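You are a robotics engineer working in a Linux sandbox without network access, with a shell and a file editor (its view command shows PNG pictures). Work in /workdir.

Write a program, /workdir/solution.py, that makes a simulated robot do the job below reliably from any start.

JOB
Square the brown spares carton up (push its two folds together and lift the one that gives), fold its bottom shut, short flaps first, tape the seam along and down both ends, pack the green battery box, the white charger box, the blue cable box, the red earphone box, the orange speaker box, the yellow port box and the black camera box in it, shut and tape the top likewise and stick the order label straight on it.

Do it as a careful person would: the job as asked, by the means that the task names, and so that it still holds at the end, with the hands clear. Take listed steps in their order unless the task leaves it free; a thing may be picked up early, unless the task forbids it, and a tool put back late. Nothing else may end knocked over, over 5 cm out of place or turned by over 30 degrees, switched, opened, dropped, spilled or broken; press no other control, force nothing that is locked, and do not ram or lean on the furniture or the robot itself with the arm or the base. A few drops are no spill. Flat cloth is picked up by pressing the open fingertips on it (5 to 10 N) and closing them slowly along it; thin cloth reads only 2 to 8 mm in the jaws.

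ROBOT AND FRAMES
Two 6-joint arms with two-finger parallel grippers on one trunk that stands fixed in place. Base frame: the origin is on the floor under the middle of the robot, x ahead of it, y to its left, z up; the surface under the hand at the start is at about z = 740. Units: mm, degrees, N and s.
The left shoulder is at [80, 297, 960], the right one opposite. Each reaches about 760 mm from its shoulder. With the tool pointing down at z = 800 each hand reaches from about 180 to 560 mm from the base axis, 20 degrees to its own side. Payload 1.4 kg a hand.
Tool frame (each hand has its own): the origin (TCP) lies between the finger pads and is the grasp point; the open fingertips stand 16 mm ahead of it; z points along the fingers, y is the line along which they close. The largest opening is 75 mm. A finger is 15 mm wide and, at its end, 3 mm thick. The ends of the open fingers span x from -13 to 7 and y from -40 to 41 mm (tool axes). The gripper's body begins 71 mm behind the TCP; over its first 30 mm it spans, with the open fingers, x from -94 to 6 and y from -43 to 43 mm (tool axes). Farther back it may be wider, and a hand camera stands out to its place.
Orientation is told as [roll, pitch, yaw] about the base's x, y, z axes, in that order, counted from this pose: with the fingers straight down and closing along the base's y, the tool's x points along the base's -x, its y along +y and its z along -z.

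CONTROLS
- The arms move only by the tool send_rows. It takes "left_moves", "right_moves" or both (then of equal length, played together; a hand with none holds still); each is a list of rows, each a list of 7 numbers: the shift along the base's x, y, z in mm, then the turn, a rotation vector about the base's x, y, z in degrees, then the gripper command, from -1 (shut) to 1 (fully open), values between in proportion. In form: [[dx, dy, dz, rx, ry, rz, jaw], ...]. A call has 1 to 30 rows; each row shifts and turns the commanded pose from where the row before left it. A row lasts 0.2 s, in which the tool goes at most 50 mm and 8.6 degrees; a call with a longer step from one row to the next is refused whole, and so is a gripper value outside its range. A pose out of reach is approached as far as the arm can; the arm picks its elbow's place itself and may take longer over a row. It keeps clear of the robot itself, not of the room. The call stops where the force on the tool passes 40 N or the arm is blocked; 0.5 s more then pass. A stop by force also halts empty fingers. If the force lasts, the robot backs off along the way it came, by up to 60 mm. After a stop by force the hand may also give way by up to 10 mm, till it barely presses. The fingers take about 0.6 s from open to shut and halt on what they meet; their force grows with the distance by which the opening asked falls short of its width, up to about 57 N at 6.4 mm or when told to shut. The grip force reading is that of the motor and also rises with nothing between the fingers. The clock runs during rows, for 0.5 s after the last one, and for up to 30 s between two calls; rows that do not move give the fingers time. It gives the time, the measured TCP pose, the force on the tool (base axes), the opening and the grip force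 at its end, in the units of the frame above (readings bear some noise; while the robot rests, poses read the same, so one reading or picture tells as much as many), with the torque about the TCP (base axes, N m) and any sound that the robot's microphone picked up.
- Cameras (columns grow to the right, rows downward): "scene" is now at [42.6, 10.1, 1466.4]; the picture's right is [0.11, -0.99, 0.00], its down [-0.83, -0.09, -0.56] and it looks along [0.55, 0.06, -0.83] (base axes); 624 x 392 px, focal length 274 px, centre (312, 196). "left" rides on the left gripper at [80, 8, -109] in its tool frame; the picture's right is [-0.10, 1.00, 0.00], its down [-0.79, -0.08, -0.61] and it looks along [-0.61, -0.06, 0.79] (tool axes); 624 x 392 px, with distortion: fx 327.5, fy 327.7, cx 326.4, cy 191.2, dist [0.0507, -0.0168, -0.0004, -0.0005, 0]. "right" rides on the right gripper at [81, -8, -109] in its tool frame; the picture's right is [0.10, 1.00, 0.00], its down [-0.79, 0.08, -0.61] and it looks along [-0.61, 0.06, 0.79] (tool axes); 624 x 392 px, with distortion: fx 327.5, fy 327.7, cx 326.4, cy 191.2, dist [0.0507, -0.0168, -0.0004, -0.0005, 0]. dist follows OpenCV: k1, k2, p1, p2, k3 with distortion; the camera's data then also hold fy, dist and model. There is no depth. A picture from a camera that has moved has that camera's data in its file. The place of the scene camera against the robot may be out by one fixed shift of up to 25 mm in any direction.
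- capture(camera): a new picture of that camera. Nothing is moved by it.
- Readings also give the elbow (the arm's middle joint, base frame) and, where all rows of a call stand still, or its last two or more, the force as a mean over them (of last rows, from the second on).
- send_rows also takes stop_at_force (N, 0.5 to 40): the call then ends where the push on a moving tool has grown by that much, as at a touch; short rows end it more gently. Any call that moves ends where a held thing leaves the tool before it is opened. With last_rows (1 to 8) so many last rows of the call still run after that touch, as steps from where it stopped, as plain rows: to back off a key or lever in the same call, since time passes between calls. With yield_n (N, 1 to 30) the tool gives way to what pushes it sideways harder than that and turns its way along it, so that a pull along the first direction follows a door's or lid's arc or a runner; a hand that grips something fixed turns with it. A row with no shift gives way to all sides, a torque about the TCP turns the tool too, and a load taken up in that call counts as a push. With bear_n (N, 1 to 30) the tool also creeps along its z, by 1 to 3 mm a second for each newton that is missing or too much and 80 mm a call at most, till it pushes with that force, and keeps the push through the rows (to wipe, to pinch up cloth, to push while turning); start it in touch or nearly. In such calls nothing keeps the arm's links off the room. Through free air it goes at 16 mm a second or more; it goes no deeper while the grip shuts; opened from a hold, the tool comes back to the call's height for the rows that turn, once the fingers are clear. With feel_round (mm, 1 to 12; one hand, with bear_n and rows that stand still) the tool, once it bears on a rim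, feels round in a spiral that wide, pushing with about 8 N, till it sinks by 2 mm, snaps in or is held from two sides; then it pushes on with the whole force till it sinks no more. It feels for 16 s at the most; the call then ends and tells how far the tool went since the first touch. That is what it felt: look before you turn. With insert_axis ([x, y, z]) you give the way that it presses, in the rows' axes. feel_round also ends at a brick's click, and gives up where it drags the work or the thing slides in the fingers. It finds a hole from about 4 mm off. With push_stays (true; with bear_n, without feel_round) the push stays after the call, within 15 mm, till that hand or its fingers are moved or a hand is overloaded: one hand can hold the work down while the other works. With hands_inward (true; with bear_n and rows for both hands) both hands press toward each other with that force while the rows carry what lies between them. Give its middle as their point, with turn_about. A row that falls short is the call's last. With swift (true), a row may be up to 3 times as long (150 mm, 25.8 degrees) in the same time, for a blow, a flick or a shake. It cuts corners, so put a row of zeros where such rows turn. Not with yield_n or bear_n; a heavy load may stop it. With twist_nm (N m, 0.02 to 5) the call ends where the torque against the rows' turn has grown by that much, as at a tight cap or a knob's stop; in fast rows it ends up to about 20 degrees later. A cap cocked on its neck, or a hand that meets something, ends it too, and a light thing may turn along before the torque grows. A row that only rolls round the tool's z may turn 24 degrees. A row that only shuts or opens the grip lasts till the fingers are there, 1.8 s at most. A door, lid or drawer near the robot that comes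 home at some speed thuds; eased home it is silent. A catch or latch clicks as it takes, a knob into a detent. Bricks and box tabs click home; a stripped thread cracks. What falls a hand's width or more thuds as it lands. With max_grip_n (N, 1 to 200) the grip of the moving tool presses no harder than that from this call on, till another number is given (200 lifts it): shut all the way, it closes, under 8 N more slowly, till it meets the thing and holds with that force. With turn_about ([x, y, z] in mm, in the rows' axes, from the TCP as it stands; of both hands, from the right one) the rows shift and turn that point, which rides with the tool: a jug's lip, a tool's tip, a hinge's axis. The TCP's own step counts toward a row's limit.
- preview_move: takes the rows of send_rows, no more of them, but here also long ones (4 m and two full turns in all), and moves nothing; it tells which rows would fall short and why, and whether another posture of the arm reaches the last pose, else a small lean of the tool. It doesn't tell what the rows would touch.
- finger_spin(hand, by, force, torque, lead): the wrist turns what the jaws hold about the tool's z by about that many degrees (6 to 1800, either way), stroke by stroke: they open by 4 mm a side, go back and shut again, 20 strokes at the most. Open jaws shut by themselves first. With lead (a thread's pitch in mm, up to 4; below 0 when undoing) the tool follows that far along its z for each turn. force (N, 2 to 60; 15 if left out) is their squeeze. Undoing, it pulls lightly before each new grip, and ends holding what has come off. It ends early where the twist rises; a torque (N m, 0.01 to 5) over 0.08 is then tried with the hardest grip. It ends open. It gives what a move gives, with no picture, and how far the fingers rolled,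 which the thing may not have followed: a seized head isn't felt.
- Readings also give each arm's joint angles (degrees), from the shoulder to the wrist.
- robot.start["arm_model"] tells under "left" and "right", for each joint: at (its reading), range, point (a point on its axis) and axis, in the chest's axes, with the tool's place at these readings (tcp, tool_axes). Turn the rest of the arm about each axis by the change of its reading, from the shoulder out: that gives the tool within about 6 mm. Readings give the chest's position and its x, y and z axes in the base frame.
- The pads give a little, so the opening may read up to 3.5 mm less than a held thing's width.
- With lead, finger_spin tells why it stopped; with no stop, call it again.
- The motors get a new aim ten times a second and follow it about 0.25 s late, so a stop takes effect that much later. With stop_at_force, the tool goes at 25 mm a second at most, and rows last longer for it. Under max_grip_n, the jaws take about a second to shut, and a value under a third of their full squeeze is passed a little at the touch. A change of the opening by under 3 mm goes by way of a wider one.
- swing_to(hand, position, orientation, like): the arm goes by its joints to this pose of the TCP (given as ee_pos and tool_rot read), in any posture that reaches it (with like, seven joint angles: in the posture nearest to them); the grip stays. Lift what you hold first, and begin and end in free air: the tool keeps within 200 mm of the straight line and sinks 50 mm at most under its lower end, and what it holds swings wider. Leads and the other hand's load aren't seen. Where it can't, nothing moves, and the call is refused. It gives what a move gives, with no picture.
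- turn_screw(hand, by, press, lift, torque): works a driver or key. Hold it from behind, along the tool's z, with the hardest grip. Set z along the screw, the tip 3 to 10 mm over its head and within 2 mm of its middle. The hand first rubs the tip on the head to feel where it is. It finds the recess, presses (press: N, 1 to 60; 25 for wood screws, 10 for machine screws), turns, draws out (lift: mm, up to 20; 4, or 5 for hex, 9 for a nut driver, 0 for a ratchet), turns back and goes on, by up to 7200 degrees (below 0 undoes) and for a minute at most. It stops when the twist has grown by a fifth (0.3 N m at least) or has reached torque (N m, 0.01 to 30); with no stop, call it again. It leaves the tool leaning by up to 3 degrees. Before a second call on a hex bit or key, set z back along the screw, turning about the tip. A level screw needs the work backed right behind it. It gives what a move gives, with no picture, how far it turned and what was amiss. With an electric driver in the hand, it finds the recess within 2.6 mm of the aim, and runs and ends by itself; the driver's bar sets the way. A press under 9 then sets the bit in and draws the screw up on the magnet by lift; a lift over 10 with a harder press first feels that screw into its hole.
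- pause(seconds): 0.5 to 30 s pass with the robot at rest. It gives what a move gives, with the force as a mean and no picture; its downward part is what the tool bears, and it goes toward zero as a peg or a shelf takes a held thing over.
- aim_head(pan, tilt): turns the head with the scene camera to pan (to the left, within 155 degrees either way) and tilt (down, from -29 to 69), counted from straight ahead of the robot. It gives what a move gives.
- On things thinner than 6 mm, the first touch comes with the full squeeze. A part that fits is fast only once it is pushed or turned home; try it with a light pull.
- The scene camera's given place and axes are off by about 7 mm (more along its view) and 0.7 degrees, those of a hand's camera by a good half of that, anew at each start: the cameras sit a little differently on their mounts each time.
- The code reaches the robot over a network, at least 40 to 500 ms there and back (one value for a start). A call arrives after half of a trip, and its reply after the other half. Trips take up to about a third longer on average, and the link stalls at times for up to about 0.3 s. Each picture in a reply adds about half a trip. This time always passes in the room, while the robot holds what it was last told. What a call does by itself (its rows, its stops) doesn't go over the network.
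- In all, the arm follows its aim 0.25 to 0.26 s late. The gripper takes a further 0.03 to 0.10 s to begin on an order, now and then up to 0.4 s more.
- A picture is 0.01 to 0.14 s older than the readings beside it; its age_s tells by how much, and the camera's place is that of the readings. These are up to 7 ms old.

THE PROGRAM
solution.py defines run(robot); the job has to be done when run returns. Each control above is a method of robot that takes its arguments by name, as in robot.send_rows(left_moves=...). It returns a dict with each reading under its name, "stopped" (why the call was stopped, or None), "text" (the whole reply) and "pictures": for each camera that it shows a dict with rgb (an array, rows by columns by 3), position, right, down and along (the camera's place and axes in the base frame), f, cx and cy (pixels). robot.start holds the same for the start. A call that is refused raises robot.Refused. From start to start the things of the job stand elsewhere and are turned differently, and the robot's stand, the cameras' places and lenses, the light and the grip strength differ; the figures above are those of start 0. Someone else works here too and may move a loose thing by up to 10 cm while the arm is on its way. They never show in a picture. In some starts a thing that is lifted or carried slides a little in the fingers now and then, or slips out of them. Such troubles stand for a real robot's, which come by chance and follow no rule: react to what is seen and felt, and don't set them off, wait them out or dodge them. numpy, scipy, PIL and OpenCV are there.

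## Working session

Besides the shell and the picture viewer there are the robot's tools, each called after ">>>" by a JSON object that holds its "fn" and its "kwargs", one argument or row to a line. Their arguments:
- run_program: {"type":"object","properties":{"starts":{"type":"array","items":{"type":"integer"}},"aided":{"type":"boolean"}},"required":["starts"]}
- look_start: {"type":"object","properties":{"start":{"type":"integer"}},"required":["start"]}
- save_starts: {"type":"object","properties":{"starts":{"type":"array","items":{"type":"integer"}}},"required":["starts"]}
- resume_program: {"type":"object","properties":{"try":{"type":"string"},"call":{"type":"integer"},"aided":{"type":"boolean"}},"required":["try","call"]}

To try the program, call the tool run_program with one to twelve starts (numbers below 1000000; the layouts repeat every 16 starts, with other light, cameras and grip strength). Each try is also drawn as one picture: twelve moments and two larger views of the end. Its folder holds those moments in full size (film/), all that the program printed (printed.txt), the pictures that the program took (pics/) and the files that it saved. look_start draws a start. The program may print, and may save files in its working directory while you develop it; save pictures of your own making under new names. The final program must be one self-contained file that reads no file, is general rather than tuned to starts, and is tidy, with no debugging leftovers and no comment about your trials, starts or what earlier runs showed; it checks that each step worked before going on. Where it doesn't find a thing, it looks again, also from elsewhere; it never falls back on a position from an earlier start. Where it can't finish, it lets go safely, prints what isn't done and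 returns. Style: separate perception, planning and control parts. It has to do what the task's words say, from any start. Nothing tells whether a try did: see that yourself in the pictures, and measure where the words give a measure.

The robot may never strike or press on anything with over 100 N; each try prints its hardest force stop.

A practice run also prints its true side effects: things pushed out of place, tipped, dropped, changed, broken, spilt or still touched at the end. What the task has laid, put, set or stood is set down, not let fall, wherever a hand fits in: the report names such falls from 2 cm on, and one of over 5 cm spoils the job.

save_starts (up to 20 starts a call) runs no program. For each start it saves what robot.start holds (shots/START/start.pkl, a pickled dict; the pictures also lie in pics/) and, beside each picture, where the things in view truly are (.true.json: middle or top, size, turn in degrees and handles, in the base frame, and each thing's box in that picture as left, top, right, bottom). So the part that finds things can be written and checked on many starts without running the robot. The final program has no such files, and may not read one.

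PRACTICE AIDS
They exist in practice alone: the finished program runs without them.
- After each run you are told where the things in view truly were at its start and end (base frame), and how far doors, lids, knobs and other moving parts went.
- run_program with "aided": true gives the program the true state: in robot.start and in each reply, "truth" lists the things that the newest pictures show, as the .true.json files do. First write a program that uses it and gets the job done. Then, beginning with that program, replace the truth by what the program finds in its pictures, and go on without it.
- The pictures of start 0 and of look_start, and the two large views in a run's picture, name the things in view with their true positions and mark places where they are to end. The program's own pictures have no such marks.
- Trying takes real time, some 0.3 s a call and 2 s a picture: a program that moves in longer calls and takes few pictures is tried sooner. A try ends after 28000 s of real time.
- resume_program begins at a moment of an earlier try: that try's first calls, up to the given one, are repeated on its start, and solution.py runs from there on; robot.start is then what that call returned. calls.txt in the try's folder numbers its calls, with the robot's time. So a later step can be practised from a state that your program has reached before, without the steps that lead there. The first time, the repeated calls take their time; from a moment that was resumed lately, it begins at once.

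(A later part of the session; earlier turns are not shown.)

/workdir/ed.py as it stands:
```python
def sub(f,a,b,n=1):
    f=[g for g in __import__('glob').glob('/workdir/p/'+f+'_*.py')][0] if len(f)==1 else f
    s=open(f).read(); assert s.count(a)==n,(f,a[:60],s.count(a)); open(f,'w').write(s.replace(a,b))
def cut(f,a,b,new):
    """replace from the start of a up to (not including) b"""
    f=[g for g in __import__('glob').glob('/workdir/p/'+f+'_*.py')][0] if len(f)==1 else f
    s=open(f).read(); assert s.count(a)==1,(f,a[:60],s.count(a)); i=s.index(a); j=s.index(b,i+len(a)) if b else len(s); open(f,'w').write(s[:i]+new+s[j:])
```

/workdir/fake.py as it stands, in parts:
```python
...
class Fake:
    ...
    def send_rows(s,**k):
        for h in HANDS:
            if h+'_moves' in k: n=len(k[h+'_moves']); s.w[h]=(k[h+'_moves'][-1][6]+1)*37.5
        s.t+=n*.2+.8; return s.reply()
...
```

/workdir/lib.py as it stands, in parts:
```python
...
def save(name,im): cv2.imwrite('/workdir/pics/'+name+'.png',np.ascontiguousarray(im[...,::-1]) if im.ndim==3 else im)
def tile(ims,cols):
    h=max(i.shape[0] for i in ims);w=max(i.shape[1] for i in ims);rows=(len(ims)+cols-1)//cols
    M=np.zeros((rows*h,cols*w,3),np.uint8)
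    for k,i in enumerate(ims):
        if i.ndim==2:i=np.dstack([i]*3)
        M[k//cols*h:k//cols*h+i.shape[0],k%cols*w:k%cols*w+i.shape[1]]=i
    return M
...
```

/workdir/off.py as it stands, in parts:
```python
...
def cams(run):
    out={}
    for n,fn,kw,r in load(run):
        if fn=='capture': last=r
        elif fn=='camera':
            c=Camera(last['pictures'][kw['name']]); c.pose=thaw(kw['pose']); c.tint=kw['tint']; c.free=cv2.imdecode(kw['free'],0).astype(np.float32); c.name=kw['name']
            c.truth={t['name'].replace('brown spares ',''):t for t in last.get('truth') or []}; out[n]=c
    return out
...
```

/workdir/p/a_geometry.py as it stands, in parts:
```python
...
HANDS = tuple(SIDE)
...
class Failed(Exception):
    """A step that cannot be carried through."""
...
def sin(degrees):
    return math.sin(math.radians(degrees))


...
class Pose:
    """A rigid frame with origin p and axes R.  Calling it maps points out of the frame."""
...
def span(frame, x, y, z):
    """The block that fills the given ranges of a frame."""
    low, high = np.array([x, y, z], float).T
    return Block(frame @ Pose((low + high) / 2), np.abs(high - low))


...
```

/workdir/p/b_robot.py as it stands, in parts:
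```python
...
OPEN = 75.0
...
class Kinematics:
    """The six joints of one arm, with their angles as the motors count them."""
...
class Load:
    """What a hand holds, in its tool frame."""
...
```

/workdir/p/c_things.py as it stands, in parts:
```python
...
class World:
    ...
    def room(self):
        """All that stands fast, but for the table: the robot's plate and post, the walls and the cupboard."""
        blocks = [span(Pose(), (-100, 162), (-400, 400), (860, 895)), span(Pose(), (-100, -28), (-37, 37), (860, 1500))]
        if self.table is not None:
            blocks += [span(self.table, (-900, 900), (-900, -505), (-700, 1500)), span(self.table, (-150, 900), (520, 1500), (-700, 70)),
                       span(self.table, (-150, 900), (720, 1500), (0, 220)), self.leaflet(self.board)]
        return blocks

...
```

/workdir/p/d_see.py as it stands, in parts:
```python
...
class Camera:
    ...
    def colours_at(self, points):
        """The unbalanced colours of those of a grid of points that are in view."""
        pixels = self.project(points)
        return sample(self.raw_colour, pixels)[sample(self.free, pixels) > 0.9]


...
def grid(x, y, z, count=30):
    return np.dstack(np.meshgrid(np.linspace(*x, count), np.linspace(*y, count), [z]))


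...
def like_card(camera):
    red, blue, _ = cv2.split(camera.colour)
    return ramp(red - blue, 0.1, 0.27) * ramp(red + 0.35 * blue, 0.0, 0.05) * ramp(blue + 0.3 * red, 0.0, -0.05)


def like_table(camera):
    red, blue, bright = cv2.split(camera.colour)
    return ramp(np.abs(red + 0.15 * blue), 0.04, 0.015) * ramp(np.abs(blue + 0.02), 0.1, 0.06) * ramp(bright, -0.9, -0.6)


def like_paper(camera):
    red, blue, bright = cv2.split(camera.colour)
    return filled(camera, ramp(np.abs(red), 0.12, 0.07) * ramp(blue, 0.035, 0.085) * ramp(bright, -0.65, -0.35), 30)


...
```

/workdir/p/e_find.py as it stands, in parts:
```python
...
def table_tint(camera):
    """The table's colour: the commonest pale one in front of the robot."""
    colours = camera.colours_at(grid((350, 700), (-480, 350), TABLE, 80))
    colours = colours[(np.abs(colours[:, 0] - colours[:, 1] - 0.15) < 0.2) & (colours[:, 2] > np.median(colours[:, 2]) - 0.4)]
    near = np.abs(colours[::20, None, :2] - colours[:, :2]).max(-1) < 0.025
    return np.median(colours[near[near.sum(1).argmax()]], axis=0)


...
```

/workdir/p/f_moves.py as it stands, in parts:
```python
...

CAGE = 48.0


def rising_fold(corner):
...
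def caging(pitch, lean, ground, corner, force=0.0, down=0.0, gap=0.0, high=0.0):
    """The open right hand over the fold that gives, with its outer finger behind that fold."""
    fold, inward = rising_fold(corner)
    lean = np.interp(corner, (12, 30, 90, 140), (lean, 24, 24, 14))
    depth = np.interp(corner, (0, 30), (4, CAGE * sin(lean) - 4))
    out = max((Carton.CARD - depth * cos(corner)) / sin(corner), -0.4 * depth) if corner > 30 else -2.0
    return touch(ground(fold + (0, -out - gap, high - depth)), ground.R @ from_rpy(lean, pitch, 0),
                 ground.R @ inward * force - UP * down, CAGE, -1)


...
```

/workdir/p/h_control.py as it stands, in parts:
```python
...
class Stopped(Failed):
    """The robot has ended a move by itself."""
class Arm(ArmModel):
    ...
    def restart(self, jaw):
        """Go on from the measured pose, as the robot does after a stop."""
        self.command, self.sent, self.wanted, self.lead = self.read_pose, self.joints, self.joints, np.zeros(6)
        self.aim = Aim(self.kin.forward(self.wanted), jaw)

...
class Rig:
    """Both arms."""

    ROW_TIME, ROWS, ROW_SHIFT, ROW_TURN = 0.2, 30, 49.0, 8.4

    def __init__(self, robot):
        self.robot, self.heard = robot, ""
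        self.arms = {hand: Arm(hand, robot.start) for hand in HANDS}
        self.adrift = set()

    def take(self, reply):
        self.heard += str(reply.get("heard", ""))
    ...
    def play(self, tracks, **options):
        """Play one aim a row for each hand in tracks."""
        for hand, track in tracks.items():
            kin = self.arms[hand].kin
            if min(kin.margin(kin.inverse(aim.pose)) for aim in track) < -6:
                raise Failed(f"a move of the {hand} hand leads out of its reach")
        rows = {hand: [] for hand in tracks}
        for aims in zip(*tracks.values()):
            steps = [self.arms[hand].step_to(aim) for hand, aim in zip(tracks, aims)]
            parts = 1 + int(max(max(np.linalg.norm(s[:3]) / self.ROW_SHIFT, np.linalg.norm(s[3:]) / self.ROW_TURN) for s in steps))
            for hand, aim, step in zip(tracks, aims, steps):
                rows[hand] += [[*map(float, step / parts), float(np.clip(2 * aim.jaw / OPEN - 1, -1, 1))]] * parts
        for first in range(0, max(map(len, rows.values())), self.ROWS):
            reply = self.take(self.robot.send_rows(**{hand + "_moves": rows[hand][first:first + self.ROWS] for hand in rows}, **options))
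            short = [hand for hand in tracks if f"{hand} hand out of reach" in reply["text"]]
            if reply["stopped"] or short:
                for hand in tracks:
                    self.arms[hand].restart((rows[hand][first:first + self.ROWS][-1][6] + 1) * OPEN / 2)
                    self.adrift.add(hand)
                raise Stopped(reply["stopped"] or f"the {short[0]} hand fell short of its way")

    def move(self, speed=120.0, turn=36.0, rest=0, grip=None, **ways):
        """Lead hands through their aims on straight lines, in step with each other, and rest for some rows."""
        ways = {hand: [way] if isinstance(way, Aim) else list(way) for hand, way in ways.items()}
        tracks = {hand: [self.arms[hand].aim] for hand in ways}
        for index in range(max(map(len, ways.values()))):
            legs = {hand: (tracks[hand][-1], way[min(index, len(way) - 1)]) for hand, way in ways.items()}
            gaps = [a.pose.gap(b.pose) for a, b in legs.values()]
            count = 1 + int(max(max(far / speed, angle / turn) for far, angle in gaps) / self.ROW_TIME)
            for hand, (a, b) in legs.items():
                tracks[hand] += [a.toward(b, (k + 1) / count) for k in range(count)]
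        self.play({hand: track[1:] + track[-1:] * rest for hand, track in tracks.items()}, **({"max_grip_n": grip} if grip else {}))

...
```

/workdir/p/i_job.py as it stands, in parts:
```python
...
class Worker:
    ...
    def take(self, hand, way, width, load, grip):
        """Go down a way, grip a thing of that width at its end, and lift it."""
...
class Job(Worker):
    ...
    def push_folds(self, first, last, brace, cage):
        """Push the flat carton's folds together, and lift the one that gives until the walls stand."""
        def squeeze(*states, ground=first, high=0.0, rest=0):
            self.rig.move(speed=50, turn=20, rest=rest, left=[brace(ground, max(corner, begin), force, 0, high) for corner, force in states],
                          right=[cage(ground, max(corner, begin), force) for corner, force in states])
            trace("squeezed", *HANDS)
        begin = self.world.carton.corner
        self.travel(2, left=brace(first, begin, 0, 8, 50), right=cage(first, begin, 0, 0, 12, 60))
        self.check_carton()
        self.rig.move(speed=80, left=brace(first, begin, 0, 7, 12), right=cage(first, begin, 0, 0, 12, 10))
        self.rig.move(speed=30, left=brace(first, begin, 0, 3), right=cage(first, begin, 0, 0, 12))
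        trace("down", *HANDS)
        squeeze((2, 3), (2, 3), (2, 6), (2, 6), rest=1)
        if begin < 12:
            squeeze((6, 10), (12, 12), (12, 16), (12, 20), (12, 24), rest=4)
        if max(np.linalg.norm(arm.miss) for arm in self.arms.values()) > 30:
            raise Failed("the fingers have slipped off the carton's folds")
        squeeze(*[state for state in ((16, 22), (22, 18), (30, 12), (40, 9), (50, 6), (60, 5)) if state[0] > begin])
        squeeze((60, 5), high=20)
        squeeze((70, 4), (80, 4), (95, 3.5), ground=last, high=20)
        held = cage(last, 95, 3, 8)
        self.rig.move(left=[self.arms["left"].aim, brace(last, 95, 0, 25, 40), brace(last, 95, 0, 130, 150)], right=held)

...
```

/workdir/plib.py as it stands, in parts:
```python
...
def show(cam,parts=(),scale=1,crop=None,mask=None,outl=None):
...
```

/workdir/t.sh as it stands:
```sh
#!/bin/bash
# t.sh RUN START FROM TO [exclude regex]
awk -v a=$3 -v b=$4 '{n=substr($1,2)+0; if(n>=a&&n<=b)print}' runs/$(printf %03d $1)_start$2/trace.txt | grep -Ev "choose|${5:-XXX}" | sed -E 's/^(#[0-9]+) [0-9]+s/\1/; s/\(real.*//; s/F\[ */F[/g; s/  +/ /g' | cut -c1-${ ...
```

```bash
cd /workdir && cat > e1.py <<'E'
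from ed import *
sub('c','''        """All that stands fast, but for the table: the robot's plate and post, the walls and the cupboard."""
        blocks = [span(Pose(), (-100, 162), (-400, 400), (860, 895)), span(Pose(), (-100, -28), (-37, 37), (860, 1500))]
''','''        """All that stands fast, but for the table: the robot's plate, post and shoulders, the walls and the cupboard."""
        blocks = [span(Pose(), (-100, 176), (-400, 400), (860, 895)), span(Pose(), (-100, -28), (-37, 37), (860, 1500))]
        blocks += [span(Pose(Kinematics(hand).base), (-55, 70), (-58, 58), (-65, 55)) for hand in HANDS]
''')
cut('h','''        for first in range(0, max(map(len, rows.values())), self.ROWS):''','''    def move(self''','''        count = max(map(len, rows.values()))
        size = count if count <= self.ROWS else self.ROWS - self.SETTLING
        for first in range(0, count, size):
            settling = self.SETTLING if first + size < count else 0
            parts = {hand: rows[hand][first:first + size] for hand in rows}
            self.send({hand: part + [[0.0] * 6 + part[-1][6:]] * settling for hand, part in parts.items()}, options)

    def send(self, rows, options):
        reply = self.take(self.robot.send_rows(**{hand + "_moves": rows[hand] for hand in rows}, **options))
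        halted = [hand for hand in HANDS if reply["stopped"] or f"{hand} hand out of reach" in reply["text"]]
        for hand in halted:
            arm = self.arms[hand]
            arm.restart((rows[hand][-1][6] + 1) * OPEN / 2 if hand in rows else arm.aim.jaw)
            self.adrift.add(hand)
            if f"({hand} hand): the held thing left" in reply["text"]:
                arm.load = Load()
        if halted:
            raise Stopped(reply["stopped"] or f"the {halted[0]} hand fell short of its way")

''')
sub('h','ROW_TIME, ROWS, ROW_SHIFT, ROW_TURN = 0.2, 30, 49.0, 8.4','ROW_TIME, ROWS, SETTLING, ROW_SHIFT, ROW_TURN = 0.2, 30, 2, 49.0, 8.4')
sub('f','''    depth = np.interp(corner, (0, 30), (4, CAGE * sin(lean) - 4))''','''    depth = np.interp(corner, (0, 30), (6.5 - 8 * sin(abs(pitch)), CAGE * sin(lean) - 4))''')
cut('i','''        if begin < 12:
            squeeze((6, 10)''','''        squeeze((60, 5), high=20)''','''        for hardest in (24, 27, 30):
            breaking = [(6, 10), (12, 12), (12, 16), (12, 20), *[(12, hardest)] * 5]
            squeeze(*[state for state in breaking + list(RISING) if state[0] > begin])
            held_apart = (self.arms["left"].miss - self.arms["right"].miss) @ first.R[:, 1]
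            if held_apart < -50 or max(np.linalg.norm(arm.miss) for arm in self.arms.values()) > 70:
                raise Failed("the fingers have slipped off the carton's folds")
            if held_apart < 20:
                break
        else:
            raise Failed("the carton's fold does not give")
        squeeze((60, 5))
''')
sub('f','''CAGE = 48.0
''','''CAGE = 48.0
RISING = ((16, 22), (22, 18), (30, 12), (40, 9), (50, 6))
''')
E
cat ed.py; PYTHONPATH=. python3 e1.py; sed -n '/def push_folds/,/def stand/p' p/i_job.py | head -40
```

```text
def sub(f,a,b,n=1):
    f=[g for g in __import__('glob').glob('/workdir/p/'+f+'_*.py')][0] if len(f)==1 else f
    s=open(f).read(); assert s.count(a)==n,(f,a[:60],s.count(a)); open(f,'w').write(s.replace(a,b))
def cut(f,a,b,new):
    """replace from the start of a up to (not including) b"""
    f=[g for g in __import__('glob').glob('/workdir/p/'+f+'_*.py')][0] if len(f)==1 else f
    s=open(f).read(); assert s.count(a)==1,(f,a[:60],s.count(a)); i=s.index(a); j=s.index(b,i+len(a)) if b else len(s); open(f,'w').write(s[:i]+new+s[j:])
    def push_folds(self, first, last, brace, cage):
        """Push the flat carton's folds together, and lift the one that gives until the walls stand."""
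        def squeeze(*states, ground=first, high=0.0, rest=0):
            self.rig.move(speed=50, turn=20, rest=rest, left=[brace(ground, max(corner, begin), force, 0, high) for corner, force in states],
                          right=[cage(ground, max(corner, begin), force) for corner, force in states])
            trace("squeezed", *HANDS)
        begin = self.world.carton.corner
        self.travel(2, left=brace(first, begin, 0, 8, 50), right=cage(first, begin, 0, 0, 12, 60))
        self.check_carton()
        self.rig.move(speed=80, left=brace(first, begin, 0, 7, 12), right=cage(first, begin, 0, 0, 12, 10))
        self.rig.move(speed=30, left=brace(first, begin, 0, 3), right=cage(first, begin, 0, 0, 12))
        trace("down", *HANDS)
        squeeze((2, 3), (2, 3), (2, 6), (2, 6), rest=1)
        for hardest in (24, 27, 30):
            breaking = [(6, 10), (12, 12), (12, 16), (12, 20), *[(12, hardest)] * 5]
            squeeze(*[state for state in breaking + list(RISING) if state[0] > begin])
            held_apart = (self.arms["left"].miss - self.arms["right"].miss) @ first.R[:, 1]
            if held_apart < -50 or max(np.linalg.norm(arm.miss) for arm in self.arms.values()) > 70:
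                raise Failed("the fingers have slipped off the carton's folds")
            if held_apart < 20:
                break
        else:
            raise Failed("the carton's fold does not give")
        squeeze((60, 5))
        squeeze((60, 5), high=20)
        squeeze((70, 4), (80, 4), (95, 3.5), ground=last, high=20)
        held = cage(last, 95, 3, 8)
        self.rig.move(left=[self.arms["left"].aim, brace(last, 95, 0, 25, 40), brace(last, 95, 0, 130, 150)], right=held)

    def stand(self, up):
```

```bash
cd /workdir && cat > e1.py <<'E'
from ed import *
sub('i',"*[(12, hardest)] * 5]","*[(12, hardest)] * 7]")
sub('i',"if state[0] > begin])\n            held","if state[0] >= min(begin, 50)])\n            held")
E
PYTHONPATH=. python3 e1.py; cat p/e_find.py; cat off.py | head -24
```

```text
# ======================================================================================================
# Perception: finding the things, and calibration
# ======================================================================================================

def settle(cameras, likeness, model, pose):
    """Refine where a thing lies on its level.  Returns the pose and how well its outline fits."""
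    x, quality = fit(cameras, likeness, lambda x: model(pose.moved(*x)), (15, 15, 10))
    return pose.moved(*x), quality


def table_tint(camera):
    """The table's colour: the commonest pale one in front of the robot."""
    colours = camera.colours_at(grid((350, 700), (-480, 350), TABLE, 80))
    colours = colours[(np.abs(colours[:, 0] - colours[:, 1] - 0.15) < 0.2) & (colours[:, 2] > np.median(colours[:, 2]) - 0.4)]
    near = np.abs(colours[::20, None, :2] - colours[:, :2]).max(-1) < 0.025
    return np.median(colours[near[near.sum(1).argmax()]], axis=0)


def card_tint(cameras, ground):
    """What the table's colour must be for one camera, judged by its pictures of the flat carton."""
    patch = ground(grid((-100, 100), (-250, 80), 10))
    return np.median(np.vstack([camera.colours_at(patch) for camera in cameras]), axis=0) - CARD_COLOUR


def flat_parts(ground):
    return Carton.lying(ground, Carton.FLAT).parts()


def find_flat_carton(camera):
    """The frame under the long wall on which the flat carton lies, or None."""
    score, ground = search(camera, like_card(camera), flat_parts, level(450, 0, TABLE), 280, range(-40, 41, 4), 6)
    ground, quality = settle([camera], like_card, flat_parts, ground)
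    return ground if score > 0.5 and quality > 0.5 else None


def find_carton(cameras, guesses, reach):
    """The opened carton, which is looked for in the first picture and fitted to all of them; or None."""
    maps = [like_card(camera) for camera in cameras]

    def searched(guess):
        parts = [guess.pose.inv()(part) for part in guess.parts()]
        score, pose = search(cameras[0], maps[0], lambda pose: [pose(part) for part in parts], guess.pose, reach, range(-30, 31, 6), 6)
        return score, guess.at(pose)

    def card_covered(carton):
        return sum((camera.silhouette(carton.parts()) * camera.free * (3 * seen - 2)).sum() for camera, seen in zip(cameras, maps))
    likely = sorted(map(searched, guesses), key=lambda found: -found[0])[:3]
    quality, carton = max((fit_carton(cameras, guess) for _, guess in likely), key=lambda found: card_covered(found[1]))
    trace("carton", len(cameras), likely[0][0], quality, carton)
    return carton if quality > 0.35 else None


def fit_carton(cameras, carton):
    """Refine the carton's place, its corner and the flaps that stand up.  Returns how well it fits, and the carton."""
    standing, upper = carton.stands, carton.flaps[carton.upper]

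    def varied(x):
        other = Carton(carton.pose.moved(*x[:3]), max(carton.corner + x[3], Carton.FLAT), carton.flaps)
        rise = Carton.WIDE / 2 * (sin(other.corner) - sin(carton.corner))
        return other.folded(*(upper + x[4:] * (upper < 60))) if standing else other.at(other.pose.shifted(UP * rise))
    x, quality = fit(cameras, like_card, lambda x: varied(x).parts(), (15, 15, 8, 10, 4, 4, 4, 4)[:8 if standing else 4], (14, 10, 7, 4, 3))
    return quality, varied(x)


def find_table(camera):
    def parts(table):
        return [World.top(table).corners]
    seen = filled(camera, like_table(camera), 60)
    _, table = search(camera, np.where(seen > 0.5, 1, 0.3).astype(np.float32), parts, level(600, -100, TABLE), 200, [0], 10)
    x, _ = fit([camera], like_table, lambda x: parts(table.moved(*x)), (30, 30, 1), (20, 12, 8, 4, 3))
    return table.moved(*x)


def find_board(camera, table):
    """The foot of the leaflet's board.  Only what shows against the table tells it from the wall."""
    def parts(board):
        return [World.leaflet(board, 110).corners]
    paper = like_paper(camera) * camera.silhouette([World.top(table).corners])
    seen = np.maximum(paper, np.minimum(filled(camera, paper, 130), like_card(camera)))
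    _, board = search(camera, seen, parts, table.moved(60, 0, 0), 160, range(-21, 22, 3), 6)
    x, _ = fit([camera], lambda _: seen, lambda x: parts(board.moved(*x)), (40, 15, 5), (24, 12, 6, 3))
    return board.moved(*x)


def find_gun(cameras, near, reach, turns):
    score, gun = max((search(camera, like_gun(camera), Gun.parts, near, reach, turns, 4) for camera in cameras), key=lambda found: found[0])
    gun, quality = settle(cameras, like_gun, Gun.parts, gun)
    trace("gun", len(cameras), score, quality, gun)
    return gun if score > 0.25 and quality > 0.4 else None


def find_label(camera, near, reach, turns):
    score, label = search(camera, like_paper(camera), Label.parts, near, reach, turns, 3)
    label, quality = settle([camera], like_paper, Label.parts, label)
    trace("label", score, quality, label)
    return label if score > 0.45 and quality > 0.4 else None


def find_box(camera, box, reach):
    """A box that lies within reach of where it is thought to be.  Returns a score (1 at best) and the box in its place."""
    def parts(pose):
        return [box.at(pose).corners]
    seen, pose = like_box(camera, box.name), box.pose
    if reach > 40:
        pose = search(camera, seen, parts, pose, reach, range(0, 180, 30), 4)[1]
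    score, pose = search(camera, seen, parts, Pose(pose.p, box.pose.R), 10 if reach > 40 else reach, range(-90, 90, 5), 1.5)
    x, _ = fit([camera], lambda _: seen, lambda x: parts(pose.moved(*x)), (3, 3, 4), (4, 3, 2))
    return score, box.at(pose.moved(*x))


def find_boxes(camera, world, names):
    """Those of the named boxes that show on the table."""
    known = [World.leaflet(world.board).corners, Label.feeder(world.feeder).corners, *Label.parts(world.feeder), *world.carton.parts(),
             *Gun.parts(world.gun), Gun.blocks(world.gun)[2].corners]
    camera = camera.without(known)
    camera.free *= camera.silhouette(World.tiles(world.table), 1)
    found = [find_box(camera, Box(name, world.table.shifted(UP * Box.SIZES[name][2] / 2)), 500) for name in names]
    trace("boxes", *found)
    return {box.name: box for score, box in found if score > 0.5}


def tape_share(camera, lid, start, end):
    """How much of a line in the lid's frame shows tape, which is redder than the card beside it, or else glossy."""
    points = np.linspace(start, end, 40) + np.outer((-52, -44, -6, 0, 6, 44, 52), (0, 1, 0))[:, None]
    colours = sample(camera.colour, camera.project(lid(points)))
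    red, blue, bright = (colours[2:5].mean(0) - colours[[0, 1, 5, 6]].mean(0)).T
    return (red + 0.3 * np.abs(blue) + 0.15 * np.maximum(bright, 0) > 0.045).mean()


def fingertip_pixels(cameras, expected):
    """Where the fingertips show in a hand's pictures: the tops of what stays dark in all of them."""
    bright = np.sort([camera.raw_colour[..., 2] for camera in cameras], axis=0)[-2:].mean(0)
    tips = []
    for u, v in expected.round().astype(int):
        patch = np.exp(cv2.resize(bright[v - 30:v + 40, u - 35:u + 35], None, fx=4, fy=4, interpolation=cv2.INTER_CUBIC))
        dark = patch < (np.percentile(patch, 2) + np.median(patch[:60])) / 2
        _, labels, stats, _ = cv2.connectedComponentsWithStats(dark.astype(np.uint8))
        finger = 1 + stats[1:, cv2.CC_STAT_AREA].argmax()
        top = stats[finger, cv2.CC_STAT_TOP]
        middle = np.nonzero(labels[top:top + 12] == finger)[1].mean() + 0.5
        tips.append((u - 35.5 + middle / 4, v - 30.5 + top / 4))
    return np.array(tips)


class Calibration:
    """Works out the errors of both arms and all cameras from pictures of the flat carton and the table.

    shots holds for each hand its pictures, each with place(errors), which tells where it was taken from.
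    """

    SPREAD = np.r_[30, 30, 3, 30, 30, 1, 10, 10, 12, 0.5, 0.5, 0.5, Errors.SPREAD, Errors.SPREAD]
    SLOTS = {"left": slice(12, 27), "right": slice(27, 42)}
    TIP_WEIGHT = 60

    def __init__(self, scene, shots, ground, table):
        self.cameras = [scene] + [shot for hand in HANDS for shot in shots[hand]]
        self.first = ground, table, scene.pose
        self.shots = shots
        self.tips = {hand: fingertip_pixels(shots[hand], shots[hand][0].fingertips(Errors())) for hand in HANDS}
        self.x = np.zeros(len(self.SPREAD))
        self.quality = self.solve()

    def unpack(self, x):
        """The flat carton's frame, the table's, the scene camera's, and the errors of each arm."""
        ground, table, scene = self.first
        return (ground.moved(*x[:3]), table.moved(*x[3:6]), scene @ Pose(x[6:9], from_rotvec(x[9:12])),
                {hand: Errors(x[slot]) for hand, slot in self.SLOTS.items()})

    def layout(self, x):
        ground, table, scene, errors = self.unpack(x)
        carton = Carton.lying(ground, Carton.FLAT)
        places = [scene] + [shot.place(errors[hand]) for hand in HANDS for shot in self.shots[hand]]
        return {"carton": carton.parts(), "creases": carton.creases(), "table": [World.top(table).corners]}, places, errors

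    def solve(self):
        maps = [like_card(camera) for camera in self.cameras]
        for reach in (50, 35, 22, 14, 8, 5, 4):
            models, places, _ = self.layout(self.x)
            outlines = []
            for index, camera in enumerate(self.cameras):
                camera.pose = places[index]
                outlines.append((index, "carton", Outline(camera, maps[index], models["carton"], reach if index else 4)))
                if index == 0:
                    outlines.append((index, "table", Outline(camera, like_table(camera), models["table"], min(reach, 6))))
                elif reach < 10:
                    outlines.append((index, "creases", Creases(camera, maps[index], models["creases"], reach)))
            self.x = refine(partial(self.misses, outlines), self.x, self.SPREAD, max(reach / 5, 1.5))
        return (np.abs(self.misses(outlines, self.x)) < 2).mean()

    def misses(self, outlines, x):
        models, places, errors = self.layout(x)
        corners = {name: np.vstack(parts) for name, parts in models.items()}
        tips = [(self.shots[hand][0].fingertips(errors[hand]) - self.tips[hand]).ravel() / 2 for hand in HANDS]
        return np.concatenate([outline.misses(corners[name], places[index]) for index, name, outline in outlines] + tips * self.TIP_WEIGHT)


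class HandShot(Camera):
    """A picture from a hand's camera, with the posture in which it was taken."""

    def __init__(self, picture, hand, mount, lead, jaw):
        super().__init__(picture)
        self.hand, self.mount, self.jaw = hand, mount, jaw
        tool = self.pose @ mount.inv()
        motors = Kinematics(hand).inverse(tool)
        if motors is None:
            raise Failed(f"the {hand} arm is stretched too far to tell its posture")
        self.joints = motors - slack(motors, lead)
        self.free = 1 - self.silhouette([tool(finger_corners(jaw, side)) for side in (-1, 1)], 18)
        self.free[315:] = 0

    def place(self, errors):
        return Kinematics(self.hand, errors).forward(self.joints) @ self.mount @ errors.slip

    def fingertips(self, errors):
        return self.project(np.array([(5, side * (self.jaw / 2 + 2.4), 16) for side in (-1, 1)]), self.mount @ errors.slip)


# offline access to logged runs: cams(run) -> {call: Camera(.name,.truth)}, states(run) -> {step:(call,job)}
from plib import *
import plib
FIRST=0;LAST=99;SNAP={};SKIP=();LIMIT=1e9
_s=open('/workdir/dev.py').read().replace('def trace(','def trace_dev(').replace('Worker.look=look','')
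exec(_s,plib.__dict__)
from plib import *
def cams(run):
    out={}
    for n,fn,kw,r in load(run):
        if fn=='capture': last=r
        elif fn=='camera':
            c=Camera(last['pictures'][kw['name']]); c.pose=thaw(kw['pose']); c.tint=kw['tint']; c.free=cv2.imdecode(kw['free'],0).astype(np.float32); c.name=kw['name']
            c.truth={t['name'].replace('brown spares ',''):t for t in last.get('truth') or []}; out[n]=c
    return out
def states(run):
    out={}
    for n,fn,kw,r in load(run,False):
        if fn=='state': j=revive(kw['job'],None); j.gauge=kw['gauge']; j.call=n; out[kw['step']]=j
    return out
def wall(cam,lid,end,sc=3):
    Y,Z=np.meshgrid(np.arange(-95,95,1/sc)*end,np.arange(10,-115,-1/sc))
    im=sample(cam.rgb,cam.project(lid(np.dstack([np.full_like(Y,end*123.5),Y,Z])))); im=np.ascontiguousarray((255*(im/255)**.7).astype(np.uint8))
    for z in range(0,-105,-10): r=(10-z)*sc; cv2.line(im,(60*sc,r),(65*sc,r),(0,255,255),1); cv2.putText(im,str(-z),(50*sc,r+4),0,.4,(0,0,255),1)
```

```bash
cd /workdir && sed -n 1,185p p/d_see.py; W=250 ./t.sh 47 32 29 60 | head -14
```

```text
# ======================================================================================================
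# Perception: pictures, and fitting models to them
# ======================================================================================================

class Camera:
    """A picture with its lens and its place (x right, y down, z along the view)."""

    def __init__(self, picture):
        self.rgb = picture["rgb"].astype(np.float32)
        self.K = np.array([[picture["f"], 0, picture["cx"] - 0.5], [0, picture.get("fy", picture["f"]), picture["cy"] - 0.5], [0, 0, 1]])
        self.dist = np.array(picture.get("dist", np.zeros(5)), float)
        self.pose = Pose(picture["position"], axes_along(picture["along"], picture["right"]))
        self.tint = np.zeros(3)
        self.free = np.ones(self.rgb.shape[:2], np.float32)

    @cached_property
    def raw_colour(self):
        r, g, b = np.log(cv2.GaussianBlur(self.rgb, (0, 0), 0.7) + 3).transpose(2, 0, 1)
        return np.dstack([r - g, b - g, (r + g + b) / 3])

    @property
    def colour(self):
        """Redness, blueness and brightness of each pixel, as logarithms, counted from the table's."""
        return self.raw_colour - self.tint.astype(np.float32)

    def ideal(self, points, pose=None):
        """Points as a pinhole of focal length one would show them."""
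        local = (pose or self.pose).inv()(points)
        return local[..., :2] / np.maximum(local[..., 2:], 1.0)

    def project(self, points, pose=None):
        xy = self.ideal(points, pose)
        r2 = np.minimum((xy ** 2).sum(-1, keepdims=True), 2.5)
        slant = self.dist[[3, 2]]
        xy = xy * (1 + self.dist[0] * r2 + self.dist[1] * r2 ** 2 + 2 * (xy @ slant)[..., None]) + r2 * slant
        return xy * self.K[[0, 1], [0, 1]] + self.K[:2, 2]

    def cast(self, points, height):
        """Where the lines of sight through points meet a level plane."""
        rays = points - self.pose.p
        return self.pose.p + rays * (height - self.pose.p[2]) / np.minimum(rays[..., 2:], -1.0)

    def silhouette(self, parts, rim=0):
        """A mask of what convex parts in front of the camera take up, with a rim of so many pixels."""
        mask = np.zeros_like(self.free)
        for part in parts:
            if self.pose.inv()(part)[:, 2].min() > 20:
                hull = cv2.convexHull(np.clip(self.project(part), -3000, 3000).round().astype(np.int32))
                cv2.fillConvexPoly(mask, hull, 1)
                cv2.polylines(mask, [hull], True, 1, 2 * rim + 1)
        return mask

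    def without(self, parts):
        """The same picture, with what convex parts hide left out."""
        camera = copy.copy(self)
        camera.free = self.free * (1 - self.silhouette(parts, 2))
        return camera

    def colours_at(self, points):
        """The unbalanced colours of those of a grid of points that are in view."""
        pixels = self.project(points)
        return sample(self.raw_colour, pixels)[sample(self.free, pixels) > 0.9]


def sample(image, pixels):
    pixels = pixels.astype(np.float32)
    return cv2.remap(image, pixels[..., 0], pixels[..., 1], cv2.INTER_LINEAR)


def ramp(values, zero, one):
    return np.clip((values - zero) / (one - zero), 0, 1)


def grid(x, y, z, count=30):
    return np.dstack(np.meshgrid(np.linspace(*x, count), np.linspace(*y, count), [z]))


# Each of the following tells, from 0 to 1, how much each pixel of a picture looks like something.

CARD_COLOUR = vec(0.16, -0.18, -0.3)
HUES = {"red": 7, "blue": 122, "green": 200, "yellow": 275, "orange": 306}
TAPE_HUE = 310


def filled(camera, image, width):
    """With gaps closed that are narrower than so many mm at the table's distance."""
    size = 2 * int(np.clip(width * camera.K[0, 0] / (camera.pose.p[2] - TABLE) / 2, 1, 50)) + 1
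    return cv2.morphologyEx(image, cv2.MORPH_CLOSE, np.ones((size, size), np.uint8))


def like_card(camera):
    red, blue, _ = cv2.split(camera.colour)
    return ramp(red - blue, 0.1, 0.27) * ramp(red + 0.35 * blue, 0.0, 0.05) * ramp(blue + 0.3 * red, 0.0, -0.05)


def like_table(camera):
    red, blue, bright = cv2.split(camera.colour)
    return ramp(np.abs(red + 0.15 * blue), 0.04, 0.015) * ramp(np.abs(blue + 0.02), 0.1, 0.06) * ramp(bright, -0.9, -0.6)


def like_paper(camera):
    red, blue, bright = cv2.split(camera.colour)
    return filled(camera, ramp(np.abs(red), 0.12, 0.07) * ramp(blue, 0.035, 0.085) * ramp(bright, -0.65, -0.35), 30)


def like_hue(camera, hue):
    red, blue, _ = cv2.split(camera.colour)
    along, across = red * cos(hue) + blue * sin(hue), blue * cos(hue) - red * sin(hue)
    weakest = 0.3 if 260 < hue < 330 else 0.14
    return ramp(along, weakest, weakest + 0.16) * ramp(np.abs(across) - 0.2 * along, 0.09, 0.03)


def like_gun(camera):
    return filled(camera, np.maximum(like_hue(camera, 0), like_hue(camera, TAPE_HUE)), 12)


def like_box(camera, name):
    if name == "white":
        return like_paper(camera)
    if name in HUES:
        return filled(camera, like_hue(camera, HUES[name]), 25)
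    red, blue, bright = cv2.split(camera.colour)
    dark = ramp(np.minimum(filled(camera, bright, 80), 0.1) - bright, 0.25, 0.55)
    return filled(camera, dark * ramp(np.abs(red), 0.14, 0.09) * ramp(np.abs(blue), 0.4, 0.25), 25)


def search(camera, likeness, model, pose, reach, turns, step):
    """Slide and turn a model until its outline best covers what looks like it.

    model(pose) gives convex parts.  Returns the score (1 at best) and the pose.
    """
    height = pose.p[2]
    outlines = [[camera.cast(part, height)[:, :2] - pose.p[:2] for part in model(pose.moved(0, 0, turn))] for turn in turns]
    rim = 4
    half = int(max(np.abs(part).max() for parts in outlines for part in parts) / step) + rim + 1
    slide = int(reach / step)
    line = np.arange(-half - slide, half + slide + 1) * step
    pixels = camera.project(pose.p + np.dstack([*np.meshgrid(line, line), np.zeros((len(line),) * 2)]))
    evidence = sample((2 * likeness - 1) * camera.free, pixels)
    best = (-np.inf, pose)
    for turn, parts in zip(turns, outlines):
        inside = np.zeros((2 * half + 1,) * 2, np.uint8)
        for part in parts:
            cv2.fillConvexPoly(inside, cv2.convexHull(np.int32((part / step + half) * 16)), 1, shift=4)
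        around = cv2.dilate(inside, cv2.getStructuringElement(cv2.MORPH_ELLIPSE, (2 * rim + 1,) * 2)) - inside
        template = 0.7 * inside / inside.sum() - 0.3 * around / around.sum()
        _, score, _, at = cv2.minMaxLoc(cv2.matchTemplate(evidence, template.astype(np.float32), cv2.TM_CCORR))
        if score > best[0]:
            best = (score, pose.moved((at[0] - slide) * step, (at[1] - slide) * step, turn))
    return best


class Outline:
    """Points along a model's outline in one picture, each paired with the nearest matching border there."""

    def __init__(self, camera, likeness, parts, reach):
        self.camera = camera
        corners = np.vstack(parts)
        ends, share = self.rim_points(camera, parts)
        points = corners[ends[:, 0]] + share[:, None] * (corners[ends[:, 1]] - corners[ends[:, 0]])
        pixels = camera.project(points)
        along = unit(camera.project(points + 0.01 * (corners[ends[:, 1]] - corners[ends[:, 0]])) - pixels)
        normals = along[:, ::-1] * (1, -1)
        shift, shown, found = self.borders(camera, likeness, pixels, normals, reach)
        self.shown = shown.sum()
        self.ends, self.share, self.normals = ends[found], share[found, None], normals[found]
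        self.targets = (pixels + normals * shift[:, None])[found]

    @staticmethod
    def rim_points(camera, parts):
        """Pairs of corners, and shares of the way between them, that lie on the outline of all parts together."""
        flat = camera.ideal(np.vstack(parts)) * camera.K[0, 0]
        firsts = np.cumsum([0] + [len(part) for part in parts])
        hulls = [a + cv2.convexHull(flat[a:b].astype(np.float32), returnPoints=False)[:, 0] for a, b in zip(firsts, firsts[1:])]
        edges = np.vstack([np.c_[hull, np.roll(hull, -1)] for hull in hulls])
        runs = flat[edges[:, 1]] - flat[edges[:, 0]]
        outward = unit(runs + 1e-9)[:, ::-1] * (1, -1)
        spacing = np.clip(np.ptp(flat, axis=0).max() / 50, 2, 12)
        counts = np.minimum(np.linalg.norm(runs, axis=1) // spacing, 80).astype(int)
        edge = np.repeat(np.arange(len(edges)), counts)
        share = np.concatenate([(np.arange(n) + 0.5) / max(n, 1) for n in counts])
        beside = flat[edges[edge, 0]] + share[:, None] * runs[edge] + 0.5 * outward[edge]
        beyond = beside @ outward.T - (flat[edges[:, 0]] * outward).sum(1)
        clear = (np.maximum.reduceat(beyond, np.cumsum([0] + [len(hull) for hull in hulls[:-1]]), axis=1) > 0.4).all(1)
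        return edges[edge[clear]], share[clear]
#29 calibration (6 6) 0.94 gauge[-6,9,0] table[814,-75,740] [-0.1 -0.2 0.5 1.3 3.3 -4. ][-1,-3,0] [ 0.1 -0.2 0.4 0.1 0.6 2.8][-2,7,1]
#29 == 1 find the things 
#32 gun 1 0.79 0.91 [498,-339,769]/6(e4,10,0/1)
#33 label 0.53 0.30 [1071,-241,815]/0(e349,134,0/43)
#35 label 0.53 0.05 [749,-372,815]/2(e27,3,0/45)
#37 label 0.57 0.14 [748,-364,815]/-77(e26,12,0/-34)
#39 label 0.54 0.22 [751,-360,815]/-16(e28,16,0/26)
#41 label 0.52 0.15 [751,-393,815]/-42(e28,-17,0/0)
#41 failed the label is not to be seen
#47 gun 1 0.79 0.90 [498,-339,769]/6(e4,10,0/1)
#48 label 0.53 0.48 [928,-209,815]/-13(e205,167,0/30)
#49 boxes (0.12 gre578,-182(e136,-472,0/-23)) (0.63 whi791,-421(e127,-698,0/35)) (0.78 blu654,368(e-4,-1,0/1)) (0.11 red567,-189(e220,-533,0/-16)) (0.75 ora552,259(e-2,-3,0/9)) (0.11 yel582,-191(e193,94,0/60)) (0.53 bla754,-330(e94,-438,0/-69))
#51 boxes (0.12 gre702,110(e260,-179,0/12)) (0.11 red698,114(e351,-229,0/-86)) (0.12 yel692,120(e303,406,0/70))
#53 boxes (0.13 gre962,217(e521,-72,0/-18)) (0.06 red960,214(e614,-129,0/-66)) (0.12 yel956,226(e566,512,0/65))
```

```bash
cd /workdir && export OMP_NUM_THREADS=1; timeout 200 python3 - <<'E'
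from off import *
C=cams('47_32'); n=min(C); c=C[n]; t=table_tint(c); print(n,t.round(3).tolist(),[ (k,C[k].name,C[k].tint.round(3).tolist()) for k in (33,35,51)])
c.tint=t
ims=[show(c),show(c,mask=like_table(c)),show(c,mask=like_paper(c)),show(c,mask=like_card(c)),show(C[35]),show(C[35],mask=like_paper(C[35]))]
save('o',tile(ims,2))
for p in [(350,-450),(350,300),(500,200),(600,-250),(650,250),(330,-250),(420,-500)]: print(p,np.median(c.colours_at(grid((p[0]-10,p[0]+10),(p[1]-10,p[1]+10),740,5)),axis=0).round(3).tolist())
E
```

```text
3 [0.11599999666213989, -0.22200000286102295, 4.732999801635742] [(33, 'scene', [0.11599999666213989, -0.22200000286102295, 4.732999801635742]), (35, 'right', [0.12, -0.249, 4.856]), (51, 'left', [0.11, -0.253, 4.909])]
(350, -450) [0.14000000059604645, -0.24899999797344208, 4.64300012588501]
(350, 300) [0.12200000137090683, -0.24799999594688416, 4.89900016784668]
(500, 200) [0.28200000524520874, -0.42800000309944153, 4.638999938964844]
(600, -250) [0.12600000202655792, -0.28700000047683716, 4.822999954223633]
(650, 250) [0.1379999965429306, -0.2639999985694885, 4.644999980926514]
(330, -250) [0.12600000202655792, -0.2750000059604645, 4.909999847412109]
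(420, -500) [0.13600000739097595, -0.22200000286102295, 3.880000114440918]
```

View /workdir/pics/o.png

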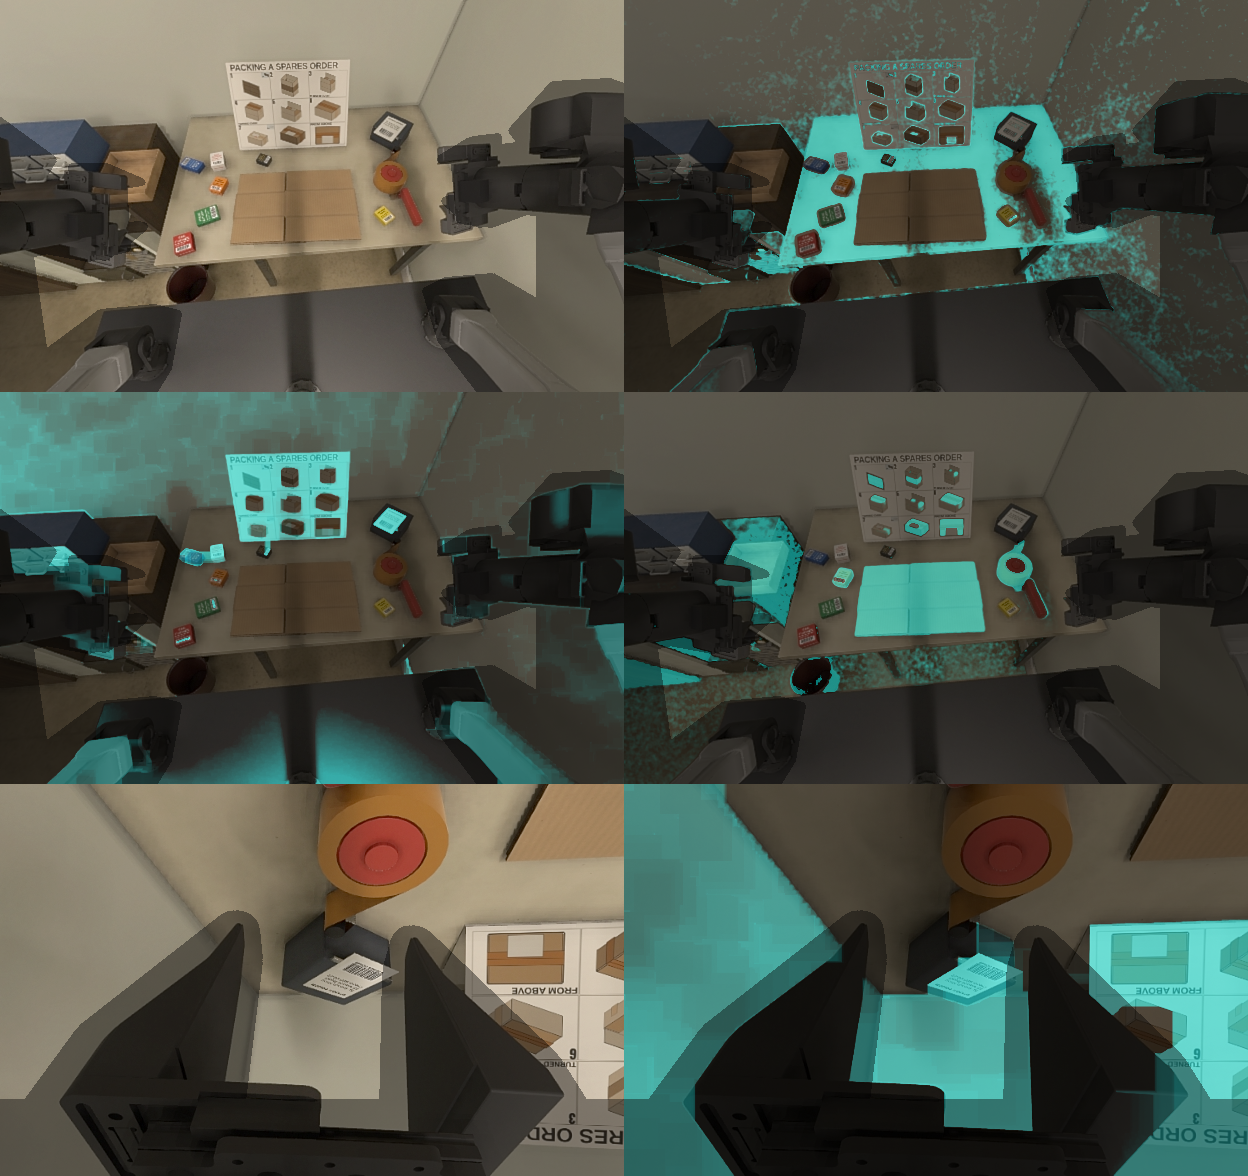

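>>> {"fn": "save_starts", "kwargs": {
  "starts": [100,101,102,103,104,105,106,107,108,109,110,111,112,113,114,115,116,117,118,119]
}}

```text
shots/100: start.pkl, pics/000_scene.true.json, pics/000_right.true.json, pics/000_left.true.json
shots/101: start.pkl, pics/000_scene.true.json, pics/000_right.true.json, pics/000_left.true.json
shots/102: start.pkl, pics/000_scene.true.json, pics/000_right.true.json, pics/000_left.true.json
shots/103: start.pkl, pics/000_scene.true.json, pics/000_right.true.json, pics/000_left.true.json
shots/104: start.pkl, pics/000_scene.true.json, pics/000_right.true.json, pics/000_left.true.json
shots/105: start.pkl, pics/000_scene.true.json, pics/000_right.true.json, pics/000_left.true.json
shots/106: start.pkl, pics/000_scene.true.json, pics/000_right.true.json, pics/000_left.true.json
shots/107: start.pkl, pics/000_scene.true.json, pics/000_right.true.json, pics/000_left.true.json
shots/108: start.pkl, pics/000_scene.true.json, pics/000_right.true.json, pics/000_left.true.json
shots/109: start.pkl, pics/000_scene.true.json, pics/000_right.true.json, pics/000_left.true.json
shots/110: start.pkl, pics/000_scene.true.json, pics/000_right.true.json, pics/000_left.true.json
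shots/111: start.pkl, pics/000_scene.true.json, pics/000_right.true.json, pics/000_left.true.json
shots/112: start.pkl, pics/000_scene.true.json, pics/000_right.true.json, pics/000_left.true.json
shots/113: start.pkl, pics/000_scene.true.json, pics/000_right.true.json, pics/000_left.true.json
shots/114: start.pkl, pics/000_scene.true.json, pics/000_right.true.json, pics/000_left.true.json
shots/115: start.pkl, pics/000_scene.true.json, pics/000_right.true.json, pics/000_left.true.json
shots/116: start.pkl, pics/000_scene.true.json, pics/000_right.true.json, pics/000_left.true.json
shots/117: start.pkl, pics/000_scene.true.json, pics/000_right.true.json, pics/000_left.true.json
shots/118: start.pkl, pics/000_scene.true.json, pics/000_right.true.json, pics/000_left.true.json
shots/119: start.pkl, pics/000_scene.true.json, pics/000_right.true.json, pics/000_left.true.json
```

```bash
cd /workdir && ls shots | tr '\n' ' '; grep -n "def shot" -A6 lib.py | head -20; ls runs | tail -32 | tr '\n' ' '
```

```text
0 1 10 100 101 102 103 104 105 106 107 108 109 11 110 111 112 113 114 115 116 117 118 119 12 13 14 15 2 3 4 5 6 7 8 9 36:def shot(i): return pickle.load(open(f'/workdir/shots/{i}/start.pkl','rb'))
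37:def shot_truth(i):
38-    import json; T={}
39-    for c in ['scene','left','right']:
40-        for t in json.load(open(f'/workdir/shots/{i}/pics/000_{c}.true.json'))['things']: T[t['name'].replace('brown spares ','')]=t
41-    return T
42-def truth(r): return {t['name'].replace('brown spares ',''):t for t in r.get('truth') or []}
43-def caps(L,name=None):
034_start16 034_start17 034_start18 034_start19 034_start20 034_start21 034_start22 034_start23 035_start8 035_start9 036_start12 036_start6 037_start10 037_start15 038_start15 039_start15 040_start15 041_start10 042_start10 043_start10 044_start10 045_start10 046_start10 047_start24 047_start25 047_start27 047_start28 047_start29 047_start30 047_start32 047_start33 048_start29 
```

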